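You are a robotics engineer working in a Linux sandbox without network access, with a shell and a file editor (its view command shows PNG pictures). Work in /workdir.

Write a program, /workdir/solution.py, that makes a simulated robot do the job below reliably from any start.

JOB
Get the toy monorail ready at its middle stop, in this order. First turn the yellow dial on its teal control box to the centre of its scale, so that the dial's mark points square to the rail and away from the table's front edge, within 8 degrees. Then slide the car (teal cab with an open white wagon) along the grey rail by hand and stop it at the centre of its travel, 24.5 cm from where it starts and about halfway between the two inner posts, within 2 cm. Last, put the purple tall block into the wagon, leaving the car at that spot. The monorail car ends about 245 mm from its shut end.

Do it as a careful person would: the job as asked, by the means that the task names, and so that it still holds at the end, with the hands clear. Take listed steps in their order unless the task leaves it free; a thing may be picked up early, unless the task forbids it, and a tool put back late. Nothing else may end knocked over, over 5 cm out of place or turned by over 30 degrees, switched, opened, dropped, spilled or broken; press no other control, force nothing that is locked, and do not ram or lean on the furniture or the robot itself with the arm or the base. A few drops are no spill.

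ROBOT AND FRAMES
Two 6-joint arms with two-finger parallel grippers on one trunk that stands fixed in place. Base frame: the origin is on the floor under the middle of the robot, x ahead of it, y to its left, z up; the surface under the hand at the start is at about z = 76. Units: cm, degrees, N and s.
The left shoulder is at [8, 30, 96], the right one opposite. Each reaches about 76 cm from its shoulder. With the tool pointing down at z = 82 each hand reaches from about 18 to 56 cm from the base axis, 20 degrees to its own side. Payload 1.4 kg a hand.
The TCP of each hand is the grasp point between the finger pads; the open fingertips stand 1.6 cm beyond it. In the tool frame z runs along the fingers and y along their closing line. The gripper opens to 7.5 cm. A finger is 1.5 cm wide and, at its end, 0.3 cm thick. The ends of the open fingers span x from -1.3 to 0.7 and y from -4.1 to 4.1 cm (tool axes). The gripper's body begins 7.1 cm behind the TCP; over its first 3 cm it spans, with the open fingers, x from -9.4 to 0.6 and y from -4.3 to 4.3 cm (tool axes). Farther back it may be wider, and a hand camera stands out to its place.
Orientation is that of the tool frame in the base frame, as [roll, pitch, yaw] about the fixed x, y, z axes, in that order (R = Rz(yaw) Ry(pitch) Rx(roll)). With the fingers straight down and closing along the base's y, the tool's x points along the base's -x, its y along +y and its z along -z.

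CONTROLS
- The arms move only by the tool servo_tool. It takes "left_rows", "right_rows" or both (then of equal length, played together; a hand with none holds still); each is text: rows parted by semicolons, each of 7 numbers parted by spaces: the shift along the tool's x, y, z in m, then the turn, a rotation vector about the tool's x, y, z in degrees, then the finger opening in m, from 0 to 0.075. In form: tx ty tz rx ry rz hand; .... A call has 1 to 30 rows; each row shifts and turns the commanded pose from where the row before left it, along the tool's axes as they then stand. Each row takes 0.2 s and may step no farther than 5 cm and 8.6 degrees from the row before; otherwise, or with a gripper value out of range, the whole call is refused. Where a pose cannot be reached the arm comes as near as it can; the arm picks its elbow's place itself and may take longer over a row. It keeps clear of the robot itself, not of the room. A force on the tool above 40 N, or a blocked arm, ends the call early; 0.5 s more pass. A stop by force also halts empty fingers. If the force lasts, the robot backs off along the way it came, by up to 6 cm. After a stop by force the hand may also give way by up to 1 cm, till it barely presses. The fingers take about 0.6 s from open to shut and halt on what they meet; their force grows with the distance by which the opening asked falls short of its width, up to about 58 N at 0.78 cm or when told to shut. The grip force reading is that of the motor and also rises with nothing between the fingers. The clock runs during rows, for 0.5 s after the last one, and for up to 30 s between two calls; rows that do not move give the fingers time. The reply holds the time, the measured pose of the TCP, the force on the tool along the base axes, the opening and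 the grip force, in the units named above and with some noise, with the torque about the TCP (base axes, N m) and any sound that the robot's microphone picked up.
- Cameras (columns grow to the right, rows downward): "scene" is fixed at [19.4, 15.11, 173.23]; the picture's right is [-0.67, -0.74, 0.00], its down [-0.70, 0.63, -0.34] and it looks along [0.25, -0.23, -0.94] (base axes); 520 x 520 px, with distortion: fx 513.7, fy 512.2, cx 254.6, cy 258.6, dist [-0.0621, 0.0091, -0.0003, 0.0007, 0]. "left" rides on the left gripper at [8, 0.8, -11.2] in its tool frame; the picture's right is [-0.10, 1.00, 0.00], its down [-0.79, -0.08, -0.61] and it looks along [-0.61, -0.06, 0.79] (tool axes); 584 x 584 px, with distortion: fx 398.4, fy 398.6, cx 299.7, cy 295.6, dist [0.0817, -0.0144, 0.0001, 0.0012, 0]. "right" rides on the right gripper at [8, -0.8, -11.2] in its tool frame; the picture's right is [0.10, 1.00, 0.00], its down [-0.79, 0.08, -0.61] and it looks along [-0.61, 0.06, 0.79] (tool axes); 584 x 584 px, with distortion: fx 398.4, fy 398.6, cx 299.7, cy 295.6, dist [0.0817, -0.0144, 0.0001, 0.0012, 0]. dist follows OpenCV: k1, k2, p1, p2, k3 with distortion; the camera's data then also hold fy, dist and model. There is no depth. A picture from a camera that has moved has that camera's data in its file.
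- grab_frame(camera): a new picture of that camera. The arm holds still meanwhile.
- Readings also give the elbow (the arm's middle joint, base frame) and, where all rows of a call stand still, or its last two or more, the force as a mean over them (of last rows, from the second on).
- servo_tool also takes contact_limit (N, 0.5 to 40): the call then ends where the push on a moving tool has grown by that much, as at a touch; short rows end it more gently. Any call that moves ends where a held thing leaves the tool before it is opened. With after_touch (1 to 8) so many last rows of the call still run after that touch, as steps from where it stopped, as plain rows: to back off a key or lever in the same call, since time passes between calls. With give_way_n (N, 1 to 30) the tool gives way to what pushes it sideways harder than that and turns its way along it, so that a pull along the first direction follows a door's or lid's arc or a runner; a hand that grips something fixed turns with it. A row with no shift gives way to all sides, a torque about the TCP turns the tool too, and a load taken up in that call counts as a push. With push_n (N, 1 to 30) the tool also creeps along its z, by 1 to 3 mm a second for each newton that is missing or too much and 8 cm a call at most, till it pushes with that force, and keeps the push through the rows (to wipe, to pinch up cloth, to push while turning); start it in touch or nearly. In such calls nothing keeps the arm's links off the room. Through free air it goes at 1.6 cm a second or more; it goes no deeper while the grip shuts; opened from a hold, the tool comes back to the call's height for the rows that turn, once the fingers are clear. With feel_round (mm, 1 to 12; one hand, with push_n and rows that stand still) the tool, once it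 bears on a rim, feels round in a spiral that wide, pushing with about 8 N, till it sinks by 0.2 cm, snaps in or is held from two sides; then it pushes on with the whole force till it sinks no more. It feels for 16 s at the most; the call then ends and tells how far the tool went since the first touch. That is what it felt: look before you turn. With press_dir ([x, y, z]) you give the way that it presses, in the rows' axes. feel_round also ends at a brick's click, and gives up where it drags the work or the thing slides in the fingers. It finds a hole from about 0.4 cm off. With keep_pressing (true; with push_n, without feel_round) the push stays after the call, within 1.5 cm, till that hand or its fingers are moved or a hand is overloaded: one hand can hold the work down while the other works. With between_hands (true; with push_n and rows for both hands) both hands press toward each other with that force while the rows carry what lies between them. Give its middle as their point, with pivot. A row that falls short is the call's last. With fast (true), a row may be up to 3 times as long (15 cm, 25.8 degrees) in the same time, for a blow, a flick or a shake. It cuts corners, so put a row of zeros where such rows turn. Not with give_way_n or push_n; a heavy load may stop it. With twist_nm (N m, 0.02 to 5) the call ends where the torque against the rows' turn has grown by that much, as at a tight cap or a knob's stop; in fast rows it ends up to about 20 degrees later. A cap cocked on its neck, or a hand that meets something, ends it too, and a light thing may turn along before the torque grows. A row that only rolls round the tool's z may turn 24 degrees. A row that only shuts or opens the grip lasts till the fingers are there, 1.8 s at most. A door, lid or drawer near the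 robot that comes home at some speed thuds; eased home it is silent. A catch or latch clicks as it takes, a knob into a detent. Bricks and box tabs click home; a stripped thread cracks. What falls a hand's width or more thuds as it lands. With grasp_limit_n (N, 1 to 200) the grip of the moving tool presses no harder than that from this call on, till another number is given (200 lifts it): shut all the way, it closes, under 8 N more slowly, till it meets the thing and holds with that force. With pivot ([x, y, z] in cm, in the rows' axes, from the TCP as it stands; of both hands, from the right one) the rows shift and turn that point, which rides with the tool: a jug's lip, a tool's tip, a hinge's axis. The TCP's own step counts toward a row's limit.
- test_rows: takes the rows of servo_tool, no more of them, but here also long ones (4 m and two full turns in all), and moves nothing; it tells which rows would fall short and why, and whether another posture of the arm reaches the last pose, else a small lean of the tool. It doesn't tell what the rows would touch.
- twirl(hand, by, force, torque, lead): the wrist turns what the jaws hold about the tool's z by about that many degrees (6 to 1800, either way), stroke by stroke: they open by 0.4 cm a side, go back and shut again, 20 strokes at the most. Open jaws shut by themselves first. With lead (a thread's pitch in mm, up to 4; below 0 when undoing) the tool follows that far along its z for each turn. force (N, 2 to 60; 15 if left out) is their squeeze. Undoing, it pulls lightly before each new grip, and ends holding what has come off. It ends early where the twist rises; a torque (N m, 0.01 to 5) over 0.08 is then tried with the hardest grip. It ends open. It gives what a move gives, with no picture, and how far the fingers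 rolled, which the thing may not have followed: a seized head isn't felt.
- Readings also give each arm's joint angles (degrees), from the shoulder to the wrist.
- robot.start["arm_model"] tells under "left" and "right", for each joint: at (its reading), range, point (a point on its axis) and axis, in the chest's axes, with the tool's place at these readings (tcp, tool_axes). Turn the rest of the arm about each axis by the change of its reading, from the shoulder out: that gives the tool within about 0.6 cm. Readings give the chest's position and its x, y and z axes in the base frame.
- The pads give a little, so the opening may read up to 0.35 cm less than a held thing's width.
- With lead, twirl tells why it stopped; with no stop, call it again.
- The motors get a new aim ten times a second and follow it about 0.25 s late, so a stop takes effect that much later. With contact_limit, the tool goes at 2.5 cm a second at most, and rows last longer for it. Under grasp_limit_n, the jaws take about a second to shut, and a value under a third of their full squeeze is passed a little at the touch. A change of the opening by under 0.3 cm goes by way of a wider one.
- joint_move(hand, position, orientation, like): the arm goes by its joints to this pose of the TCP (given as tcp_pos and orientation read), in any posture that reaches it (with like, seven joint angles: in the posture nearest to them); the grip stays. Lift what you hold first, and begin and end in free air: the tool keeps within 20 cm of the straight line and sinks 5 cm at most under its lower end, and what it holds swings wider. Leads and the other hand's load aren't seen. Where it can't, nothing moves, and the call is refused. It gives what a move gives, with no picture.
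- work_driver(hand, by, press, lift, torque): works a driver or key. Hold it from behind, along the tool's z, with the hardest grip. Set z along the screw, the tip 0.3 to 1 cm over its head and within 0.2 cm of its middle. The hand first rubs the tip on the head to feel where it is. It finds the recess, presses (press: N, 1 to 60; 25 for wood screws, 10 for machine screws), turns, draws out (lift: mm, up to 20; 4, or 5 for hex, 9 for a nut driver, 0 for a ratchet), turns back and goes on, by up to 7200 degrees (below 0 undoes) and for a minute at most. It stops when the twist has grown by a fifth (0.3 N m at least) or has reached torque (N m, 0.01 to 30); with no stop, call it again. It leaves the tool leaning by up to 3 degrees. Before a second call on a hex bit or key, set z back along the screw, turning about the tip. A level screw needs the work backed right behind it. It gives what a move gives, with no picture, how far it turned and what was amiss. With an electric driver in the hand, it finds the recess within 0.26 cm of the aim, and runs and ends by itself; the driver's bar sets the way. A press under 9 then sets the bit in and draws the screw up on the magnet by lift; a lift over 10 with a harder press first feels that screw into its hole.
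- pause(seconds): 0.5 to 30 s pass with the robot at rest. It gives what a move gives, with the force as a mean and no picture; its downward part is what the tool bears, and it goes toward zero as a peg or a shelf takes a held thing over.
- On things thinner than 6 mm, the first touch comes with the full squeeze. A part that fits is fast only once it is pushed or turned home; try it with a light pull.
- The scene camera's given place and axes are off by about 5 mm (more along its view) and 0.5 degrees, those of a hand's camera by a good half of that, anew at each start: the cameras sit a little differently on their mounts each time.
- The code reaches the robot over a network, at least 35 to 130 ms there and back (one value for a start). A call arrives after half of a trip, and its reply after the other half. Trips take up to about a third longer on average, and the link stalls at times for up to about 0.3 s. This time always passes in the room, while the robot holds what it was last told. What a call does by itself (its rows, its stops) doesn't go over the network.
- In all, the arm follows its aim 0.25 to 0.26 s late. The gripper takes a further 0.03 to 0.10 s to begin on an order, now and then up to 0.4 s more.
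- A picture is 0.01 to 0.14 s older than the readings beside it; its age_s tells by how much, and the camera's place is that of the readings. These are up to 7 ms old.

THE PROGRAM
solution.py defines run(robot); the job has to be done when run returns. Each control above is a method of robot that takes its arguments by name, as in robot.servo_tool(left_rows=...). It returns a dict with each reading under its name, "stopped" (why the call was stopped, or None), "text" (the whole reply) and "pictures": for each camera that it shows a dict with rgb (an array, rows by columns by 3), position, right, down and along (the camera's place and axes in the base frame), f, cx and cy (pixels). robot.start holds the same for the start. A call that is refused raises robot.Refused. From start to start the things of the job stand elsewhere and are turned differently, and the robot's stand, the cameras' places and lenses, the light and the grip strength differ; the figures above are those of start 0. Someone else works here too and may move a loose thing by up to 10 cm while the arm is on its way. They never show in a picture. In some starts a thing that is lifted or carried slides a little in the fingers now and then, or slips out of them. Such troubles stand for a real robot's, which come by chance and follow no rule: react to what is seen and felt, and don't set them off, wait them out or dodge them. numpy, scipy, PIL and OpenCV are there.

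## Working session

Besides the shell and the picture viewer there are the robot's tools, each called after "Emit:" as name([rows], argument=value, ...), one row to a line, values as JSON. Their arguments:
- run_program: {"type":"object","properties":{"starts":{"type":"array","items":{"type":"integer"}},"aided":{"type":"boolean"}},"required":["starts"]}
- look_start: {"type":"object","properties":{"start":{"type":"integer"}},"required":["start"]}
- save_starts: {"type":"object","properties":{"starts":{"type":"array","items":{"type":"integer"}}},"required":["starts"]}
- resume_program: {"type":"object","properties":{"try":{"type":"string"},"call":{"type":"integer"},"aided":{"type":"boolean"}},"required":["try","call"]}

Start 0 reads:
time: 0.0
left_tcp_pos: [39.83, 30.11, 88.58]
left_orientation: [-179.6, 0.4, -179.9]
left_wrist_force: [0.3, 0.3, -0.1]
left_moment: [-0.06, 0.02, 0.0]
left_width: 7.52
left_finger_force: 0.0
left_joint angles: [-0.4, 26.6, 0.0, 93.2, 59.9, 89.6, -0.3]
left_elbow: [19.7, 29.95, 119.46]
right_tcp_pos: [39.7, -30.28, 88.48]
right_orientation: [-179.7, 0.1, 180.0]
right_wrist_force: [0.0, -0.5, 0.2]
right_moment: [-0.01, 0.01, 0.03]
right_width: 7.5
right_finger_force: 0.1
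right_joint angles: [-0.3, 26.7, 0.0, 93.4, 59.9, 90.3, -0.3]
right_elbow: [19.72, -30.41, 119.48]
chest position: [-0.0, -0.01, 96.0]
chest axes: [[1.0, 0.0, 0.0], [0.0, 1.0, 0.0], [0.0, 0.0, 1.0]]
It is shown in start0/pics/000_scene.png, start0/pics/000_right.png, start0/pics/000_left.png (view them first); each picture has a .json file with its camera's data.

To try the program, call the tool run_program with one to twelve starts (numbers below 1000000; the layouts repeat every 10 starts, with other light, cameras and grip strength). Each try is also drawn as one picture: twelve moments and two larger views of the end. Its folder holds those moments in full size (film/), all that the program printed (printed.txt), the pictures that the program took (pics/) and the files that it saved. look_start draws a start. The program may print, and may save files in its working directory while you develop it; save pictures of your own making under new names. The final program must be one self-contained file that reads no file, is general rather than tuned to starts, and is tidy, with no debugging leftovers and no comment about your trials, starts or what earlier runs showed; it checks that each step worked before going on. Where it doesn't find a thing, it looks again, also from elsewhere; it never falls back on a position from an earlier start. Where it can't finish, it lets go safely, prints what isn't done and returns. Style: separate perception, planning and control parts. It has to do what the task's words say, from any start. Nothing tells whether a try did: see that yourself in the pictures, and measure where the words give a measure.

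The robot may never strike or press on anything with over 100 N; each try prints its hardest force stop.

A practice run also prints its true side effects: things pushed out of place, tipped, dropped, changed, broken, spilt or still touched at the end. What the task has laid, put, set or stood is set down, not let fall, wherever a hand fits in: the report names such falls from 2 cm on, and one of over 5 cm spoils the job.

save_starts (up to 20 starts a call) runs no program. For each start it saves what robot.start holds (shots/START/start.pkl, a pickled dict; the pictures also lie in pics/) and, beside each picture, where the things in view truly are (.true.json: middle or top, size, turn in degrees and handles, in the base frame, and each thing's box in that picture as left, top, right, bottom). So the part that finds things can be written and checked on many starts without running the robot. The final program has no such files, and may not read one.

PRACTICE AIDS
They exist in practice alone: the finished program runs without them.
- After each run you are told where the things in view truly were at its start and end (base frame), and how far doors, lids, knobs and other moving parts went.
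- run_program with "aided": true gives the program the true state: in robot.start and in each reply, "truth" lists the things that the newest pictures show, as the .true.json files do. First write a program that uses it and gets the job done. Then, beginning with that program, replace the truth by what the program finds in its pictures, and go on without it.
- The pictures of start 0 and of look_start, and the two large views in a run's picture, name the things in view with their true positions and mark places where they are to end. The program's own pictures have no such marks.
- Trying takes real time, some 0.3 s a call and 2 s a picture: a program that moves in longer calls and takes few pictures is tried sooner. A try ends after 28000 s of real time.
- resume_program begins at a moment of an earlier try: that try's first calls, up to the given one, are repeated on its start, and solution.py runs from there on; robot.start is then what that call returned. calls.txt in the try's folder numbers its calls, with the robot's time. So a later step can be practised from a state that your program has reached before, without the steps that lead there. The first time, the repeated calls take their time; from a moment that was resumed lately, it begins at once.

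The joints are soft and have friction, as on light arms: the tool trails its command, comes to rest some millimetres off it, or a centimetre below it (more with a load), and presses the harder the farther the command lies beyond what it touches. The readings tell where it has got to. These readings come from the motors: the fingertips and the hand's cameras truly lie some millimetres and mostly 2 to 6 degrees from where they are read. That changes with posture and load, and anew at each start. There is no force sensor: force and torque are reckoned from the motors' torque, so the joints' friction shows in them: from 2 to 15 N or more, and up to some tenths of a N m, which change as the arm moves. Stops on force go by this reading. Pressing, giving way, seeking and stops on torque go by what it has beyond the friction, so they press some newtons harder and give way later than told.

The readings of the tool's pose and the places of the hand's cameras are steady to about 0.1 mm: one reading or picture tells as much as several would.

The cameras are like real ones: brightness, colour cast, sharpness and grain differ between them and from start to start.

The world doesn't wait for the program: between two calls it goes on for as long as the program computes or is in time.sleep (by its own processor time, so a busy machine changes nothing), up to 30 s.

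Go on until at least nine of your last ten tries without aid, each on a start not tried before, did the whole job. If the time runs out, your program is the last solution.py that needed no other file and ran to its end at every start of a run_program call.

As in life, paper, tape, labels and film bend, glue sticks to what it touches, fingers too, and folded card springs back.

```bash
cd /workdir && ls -laR . | head -50 && cat start0/pics/*.json; nproc; python3 -V
```

```text
.:
total 16
drwxr-xr-x  4 agent agent 4096 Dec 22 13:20 .
drwxr-xr-x 22 root  root  4096 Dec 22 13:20 ..
drwxr-xr-x  2 agent agent 4096 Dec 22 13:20 pics
drwxr-xr-x  3 agent agent 4096 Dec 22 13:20 start0

./pics:
total 8
drwxr-xr-x 2 agent agent 4096 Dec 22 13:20 .
drwxr-xr-x 4 agent agent 4096 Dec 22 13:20 ..

./start0:
total 12
drwxr-xr-x 3 agent agent 4096 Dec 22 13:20 .
drwxr-xr-x 4 agent agent 4096 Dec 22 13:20 ..
drwxr-xr-x 2 agent agent 4096 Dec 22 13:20 pics

./start0/pics:
total 1172
drwxr-xr-x 2 agent agent   4096 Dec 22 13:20 .
drwxr-xr-x 3 agent agent   4096 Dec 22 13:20 ..
-rw-r--r-- 1 agent agent    275 Jan  1  1970 000_left.json
-rw-r--r-- 1 agent agent 411311 Jan  1  1970 000_left.png
-rw-r--r-- 1 agent agent    274 Jan  1  1970 000_right.json
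-rw-r--r-- 1 agent agent 397581 Jan  1  1970 000_right.png
-rw-r--r-- 1 agent agent    275 Jan  1  1970 000_scene.json
-rw-r--r-- 1 agent agent 361517 Jan  1  1970 000_scene.png
{"position": [31.71, 30.92, 99.67], "right": [0.0951, 0.9954, -0.0059], "down": [0.7834, -0.0713, 0.6174], "along": [0.6141, -0.0633, -0.7867], "f": 398.4, "cx": 299.7, "cy": 295.6, "fy": 398.6, "dist": [0.0817, -0.0144, 0.0001, 0.0012, 0], "model": "radial", "age_s": 0.041}{"position": [31.71, -30.97, 99.59], "right": [-0.0995, 0.995, -0.0044], "down": [0.7863, 0.0813, 0.6125], "along": [0.6098, 0.0574, -0.7905], "f": 398.4, "cx": 299.7, "cy": 295.6, "fy": 398.6, "dist": [0.0817, -0.0144, 0.0001, 0.0012, 0], "model": "radial", "age_s": 0.023}{"position": [19.4, 15.11, 173.23], "right": [-0.6709, -0.7416, 0.0], "down": [-0.6983, 0.6317, -0.3367], "along": [0.2497, -0.2259, -0.9416], "f": 513.7, "cx": 254.6, "cy": 258.6, "fy": 512.2, "dist": [-0.0621, 0.0091, -0.0003, 0.0007, 0], "model": "radial", "age_s": 0.118}2
Python 3.13.15
```

View /workdir/start0/pics/000_scene.png

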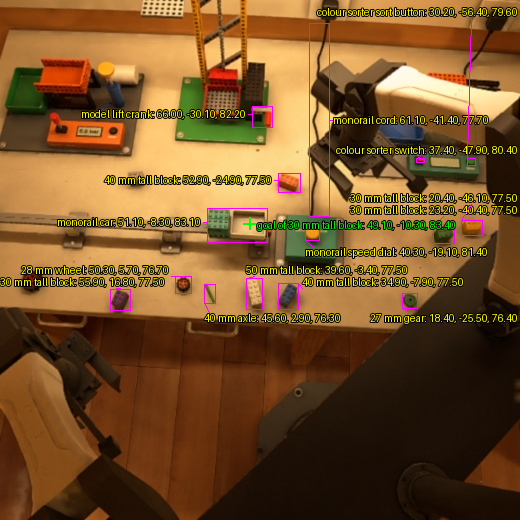

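View /workdir/start0/pics/000_right.png

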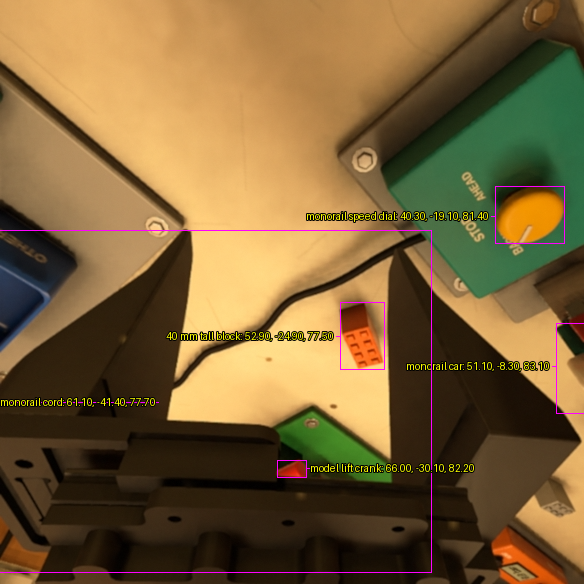

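View /workdir/start0/pics/000_left.png

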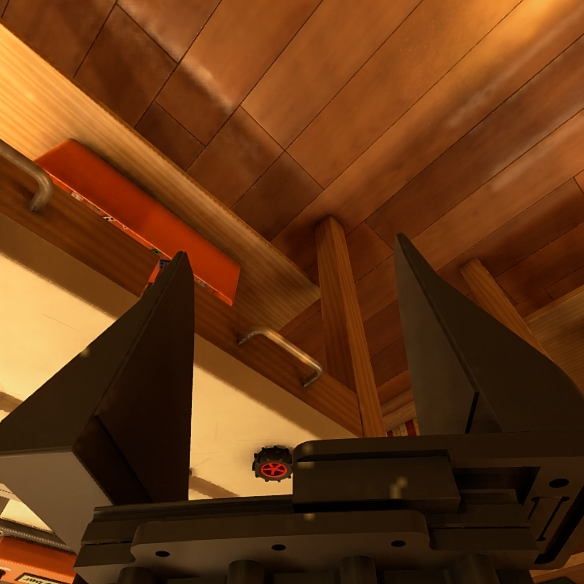

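Emit:
save_starts(starts=[0,1,2,3,4,5,6,7,8,9,10,11,12,13,14,15,16,17,18,19])

```text
shots/0: start.pkl, pics/000_scene.true.json, pics/000_right.true.json, pics/000_left.true.json
shots/1: start.pkl, pics/000_scene.true.json, pics/000_right.true.json, pics/000_left.true.json
shots/2: start.pkl, pics/000_scene.true.json, pics/000_right.true.json, pics/000_left.true.json
shots/3: start.pkl, pics/000_scene.true.json, pics/000_right.true.json, pics/000_left.true.json
shots/4: start.pkl, pics/000_scene.true.json, pics/000_right.true.json, pics/000_left.true.json
shots/5: start.pkl, pics/000_scene.true.json, pics/000_right.true.json, pics/000_left.true.json
shots/6: start.pkl, pics/000_scene.true.json, pics/000_right.true.json, pics/000_left.true.json
shots/7: start.pkl, pics/000_scene.true.json, pics/000_right.true.json, pics/000_left.true.json
shots/8: start.pkl, pics/000_scene.true.json, pics/000_right.true.json, pics/000_left.true.json
shots/9: start.pkl, pics/000_scene.true.json, pics/000_right.true.json, pics/000_left.true.json
shots/10: start.pkl, pics/000_scene.true.json, pics/000_right.true.json, pics/000_left.true.json
shots/11: start.pkl, pics/000_scene.true.json, pics/000_right.true.json, pics/000_left.true.json
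shots/12: start.pkl, pics/000_scene.true.json, pics/000_right.true.json, pics/000_left.true.json
shots/13: start.pkl, pics/000_scene.true.json, pics/000_right.true.json, pics/000_left.true.json
shots/14: start.pkl, pics/000_scene.true.json, pics/000_right.true.json, pics/000_left.true.json
shots/15: start.pkl, pics/000_scene.true.json, pics/000_right.true.json, pics/000_left.true.json
shots/16: start.pkl, pics/000_scene.true.json, pics/000_right.true.json, pics/000_left.true.json
shots/17: start.pkl, pics/000_scene.true.json, pics/000_right.true.json, pics/000_left.true.json
shots/18: start.pkl, pics/000_scene.true.json, pics/000_right.true.json, pics/000_left.true.json
shots/19: start.pkl, pics/000_scene.true.json, pics/000_right.true.json, pics/000_left.true.json
```

```bash
cd /workdir && ls -R shots/0 && cat shots/0/pics/000_scene.true.json && python3 -c "
import pickle
d=pickle.load(open('shots/0/start.pkl','rb'))
for k,v in d.items():
    if k=='pictures':
        for c,p in v.items(): print(c,{a:(b if a!='rgb' else b.shape) for a,b in p.items()})
    else: print(k,v)
"; pip list 2>/dev/null
```

```text
shots/0:
pics
start.pkl

shots/0/pics:
000_left.json
000_left.png
000_left.true.json
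000_right.json
000_right.png
000_right.true.json
000_scene.json
000_scene.png
000_scene.true.json
{"time_s": 0.0, "things": [{"name": "monorail speed dial", "centre": [40.3, -19.1, 81.4], "handles": [[40.3, -19.1, 81.7]], "moves": "turns", "axis": [0.0, 0.0, -1.0], "pivot": [40.3, -19.1, 80.0], "now": -40.0, "shut_open": [-60.0, 60.0], "box": [305, 226, 319, 240]}, {"name": "monorail car", "centre": [51.1, -8.3, 83.1], "moves": "slides", "axis": [0.71, 0.71, 0.0], "now": 0.0, "shut_open": [0.0, 49.0], "box": [207, 208, 267, 242]}, {"name": "30 mm tall block", "centre": [55.9, 16.8, 77.5], "size": [3.0, 2.0, 3.0], "yaw": 118.0, "tilt": 0, "foot_top_z": [76.0, 79.0], "box": [110, 289, 130, 310]}, {"name": "monorail wagon", "top": [49.1, -10.3, 83.4], "size": [5.8, 4.4], "yaw": -135.0}, {"name": "40 mm tall block", "centre": [52.9, -24.9, 77.5], "size": [4.0, 2.0, 3.0], "yaw": -155.0, "tilt": 0, "foot_top_z": [76.0, 79.0], "box": [278, 173, 300, 192]}, {"name": "colour sorter switch", "centre": [37.4, -47.9, 80.4], "handles": [[37.3, -47.7, 80.9]], "moves": "turns", "axis": [0.71, 0.71, 0.0], "pivot": [37.8, -48.2, 79.4], "now": -0.0, "shut_open": [0.0, 50.0], "box": [416, 158, 424, 162]}, {"name": "30 mm tall block", "centre": [23.2, -40.4, 77.5], "size": [3.0, 2.0, 3.0], "yaw": -121.0, "tilt": 0, "foot_top_z": [76.0, 79.0], "box": [433, 226, 454, 243]}, {"name": "27 mm gear", "centre": [18.4, -25.5, 76.4], "size": [2.7, 2.7, 0.8], "yaw": 135.0, "tilt": 0, "foot_top_z": [76.0, 76.8], "box": [402, 293, 417, 308]}, {"name": "40 mm tall block", "centre": [34.9, -7.9, 77.5], "size": [4.0, 2.0, 3.0], "yaw": 108.0, "tilt": 0, "foot_top_z": [76.0, 79.0], "box": [278, 283, 298, 309]}, {"name": "monorail cord", "centre": [61.1, -41.4, 77.7], "corners": [[73.0, -54.6, 85.6], [73.2,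 -54.5, 77.7], [43.6, -22.4, 78.0], [43.6, -22.4, 78.0]], "top_z": 87.0, "box": [309, 23, 329, 216]}, {"name": "model lift crank", "centre": [66.0, -30.1, 82.2], "handles": [[64.7, -29.8, 82.2]], "moves": "turns", "axis": [0.71, -0.71, 0.0], "pivot": [69.2, -29.8, 82.2], "now": -0.0, "shut_open": [0.0, 360.0], "box": [252, 106, 272, 127]}, {"name": "30 mm tall block", "centre": [20.4, -46.1, 77.5], "size": [3.0, 2.0, 3.0], "yaw": -129.0, "tilt": 0, "foot_top_z": [76.0, 79.0], "box": [461, 220, 482, 235]}, {"name": "50 mm tall block", "centre": [39.6, -3.4, 77.5], "size": [5.0, 2.0, 3.0], "yaw": 152.0, "tilt": 0, "foot_top_z": [76.0, 79.0], "box": [246, 278, 262, 309]}, {"name": "colour sorter sort button", "centre": [30.2, -56.4, 79.6], "handles": [[30.2, -56.4, 80.0]], "moves": "slides", "axis": [0.0, 0.0, -1.0], "now": -0.0, "shut_open": [0.0, 0.3], "box": [467, 158, 475, 165]}, {"name": "28 mm wheel", "centre": [50.3, 5.7, 76.7], "size": [2.8, 2.8, 1.4], "yaw": -122.0, "tilt": 0, "foot_top_z": [76.0, 77.4], "box": [175, 276, 191, 293]}, {"name": "40 mm axle", "centre": [45.6, 2.9, 76.3], "size": [4.0, 0.6, 0.5], "yaw": -16.0, "tilt": 0, "foot_top_z": [76.0, 76.5], "box": [204, 284, 215, 303]}]}stopped None
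text time: 0.0
left_tcp_pos: [39.83, 30.11, 88.58]
left_orientation: [-179.6, 0.4, -179.9]
left_wrist_force: [0.3, 0.3, -0.1]
left_moment: [-0.06, 0.02, 0.0]
left_width: 7.52
left_finger_force: 0.0
left_joint angles: [-0.4, 26.6, 0.0, 93.2, 59.9, 89.6, -0.3]
left_elbow: [19.7, 29.95, 119.46]
right_tcp_pos: [39.7, -30.28, 88.48]
right_orientation: [-179.7, 0.1, 180.0]
right_wrist_force: [0.0, -0.5, 0.2]
right_moment: [-0.01, 0.01, 0.03]
right_width: 7.5
right_finger_force: 0.1
right_joint angles: [-0.3, 26.7, 0.0, 93.4, 59.9, 90.3, -0.3]
right_elbow: [19.72, -30.41, 119.48]
chest position: [-0.0, -0.01, 96.0]
chest axes: [[1.0, 0.0, 0.0], [0.0, 1.0, 0.0], [0.0, 0.0, 1.0]]
time 0.0
left_tcp_pos [39.83, 30.11, 88.58]
left_orientation [-179.6, 0.4, -179.9]
left_wrist_force [0.3, 0.3, -0.1]
left_moment [-0.06, 0.02, 0.0]
left_width 7.52
left_finger_force 0.0
left_joint angles [-0.4, 26.6, 0.0, 93.2, 59.9, 89.6, -0.3]
left_elbow [19.7, 29.95, 119.46]
right_tcp_pos [39.7, -30.28, 88.48]
right_orientation [-179.7, 0.1, 180.0]
right_wrist_force [0.0, -0.5, 0.2]
right_moment [-0.01, 0.01, 0.03]
right_width 7.5
right_finger_force 0.1
right_joint angles [-0.3, 26.7, 0.0, 93.4, 59.9, 90.3, -0.3]
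right_elbow [19.72, -30.41, 119.48]
chest position [-0.0, -0.01, 96.0]
chest axes [[1.0, 0.0, 0.0], [0.0, 1.0, 0.0], [0.0, 0.0, 1.0]]
scene {'position': array([ 19.4 ,  15.11, 173.23]), 'right': array([-0.6709, -0.7416,  0.    ]), 'down': array([-0.6983,  0.6317, -0.3367]), 'along': array([ 0.2497, -0.2259, -0.9416]), 'f': 513.7, 'cx': 254.6, 'cy': 258.6, 'fy': 512.2, 'dist': array([-0.0621,  0.0091, -0.0003,  0.0007,  0.    ]), 'model': 'radial', 'age_s': 0.118, 'rgb': (520, 520, 3)}
right {'position': array([ 31.71, -30.97,  99.59]), 'right': array([-0.0995,  0.995 , -0.0044]), 'down': array([0.7863, 0.0813, 0.6125]), 'along': array([ 0.6098,  0.0574, -0.7905]), 'f': 398.4, 'cx': 299.7, 'cy': 295.6, 'fy': 398.6, 'dist': array([ 0.0817, -0.0144,  0.0001,  0.0012,  0.    ]), 'model': 'radial', 'age_s': 0.023, 'rgb': (584, 584, 3)}
left {'position': array([31.71, 30.92, 99.67]), 'right': array([ 0.0951,  0.9954, -0.0059]), 'down': array([ 0.7834, -0.0713,  0.6174]), 'along': array([ 0.6141, -0.0633, -0.7867]), 'f': 398.4, 'cx': 299.7, 'cy': 295.6, 'fy': 398.6, 'dist': array([ 0.0817, -0.0144,  0.0001,  0.0012,  0.    ]), 'model': 'radial', 'age_s': 0.041, 'rgb': (584, 584, 3)}
arm_model {'left': {'at': [-0.37, 26.61, 0.0, 93.17, 59.86, 89.57, -0.32], 'range': [[-148.0, 173.0], [-88.0, 118.0], [0.0, 0.0], [2.0, 175.0], [-88.0, 88.0], [2.0, 178.0], [-118.0, 118.0]], 'point': [[6.0, 30.0, -4.09], [8.0, 30.01, 0.0], [8.0, 30.01, 0.0], [19.82, 30.09, 23.6], [44.07, 30.24, 16.64], [48.06, 30.27, 9.27], [44.14, 30.22, 5.71]], 'axis': [[0.0, 0.0, -1.0], [-0.0065, 1.0, 0.0], [0.0, 0.0, 0.0], [-0.0065, 1.0, 0.0], [-0.0065, 1.0, 0.0], [1.0, 0.0065, 0.0063], [-0.0063, 0.0074, 1.0]], 'slides': [False, False, False, False, False, False, False], 'tcp': [39.82, 30.12, -7.42], 'tool_axes':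 [[-1.0, -0.0009, -0.0063], [-0.0009, 1.0, -0.0074], [0.0063, -0.0074, -1.0]]}, 'right': {'at': [-0.29, 26.7, 0.0, 93.38, 59.86, 90.31, -0.3], 'range': [[-148.0, 173.0], [-88.0, 118.0], [0.0, 0.0], [2.0, 175.0], [-88.0, 88.0], [2.0, 178.0], [-118.0, 118.0]], 'point': [[6.0, -30.0, -4.09], [8.0, -30.01, 0.0], [8.0, -30.01, 0.0], [19.86, -30.07, 23.59], [44.07, -30.19, 16.5], [48.03, -30.21, 9.1], [44.08, -30.21, 5.57]], 'axis': [[0.0, 0.0, 1.0], [0.0051, 1.0, 0.0], [0.0, 0.0, 0.0], [0.0051, 1.0, 0.0], [0.0051, 1.0, 0.0], [-1.0, 0.0051, -0.0011], [0.001, -0.0055, -1.0]], 'slides': [False, False, False, False, False, False, False], 'tcp': [39.69, -30.28, -7.53], 'tool_axes': [[-1.0, -0.0001, -0.001], [-0.0001, 1.0, -0.0055], [0.001, -0.0055, -1.0]]}}
```

```bash
cd /workdir && mkdir -p dev && python3 -c "
import pickle,numpy as np,cv2
for g in range(3):
    ims=[]
    for s in range(g*4,g*4+4):
        d=pickle.load(open(f'shots/{s}/start.pkl','rb'))
        im=cv2.resize(np.array(d['pictures']['scene']['rgb'])[...,::-1],None,fx=1.5,fy=1.5,interpolation=cv2.INTER_CUBIC)
        cv2.putText(im,str(s),(10,770),0,1,(255,255,255),2)
        ims.append(im)
    cv2.imwrite(f'dev/m{g}.png',np.vstack([np.hstack(ims[:2]),np.hstack(ims[2:])]))
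"
```

```text
(no output)
```

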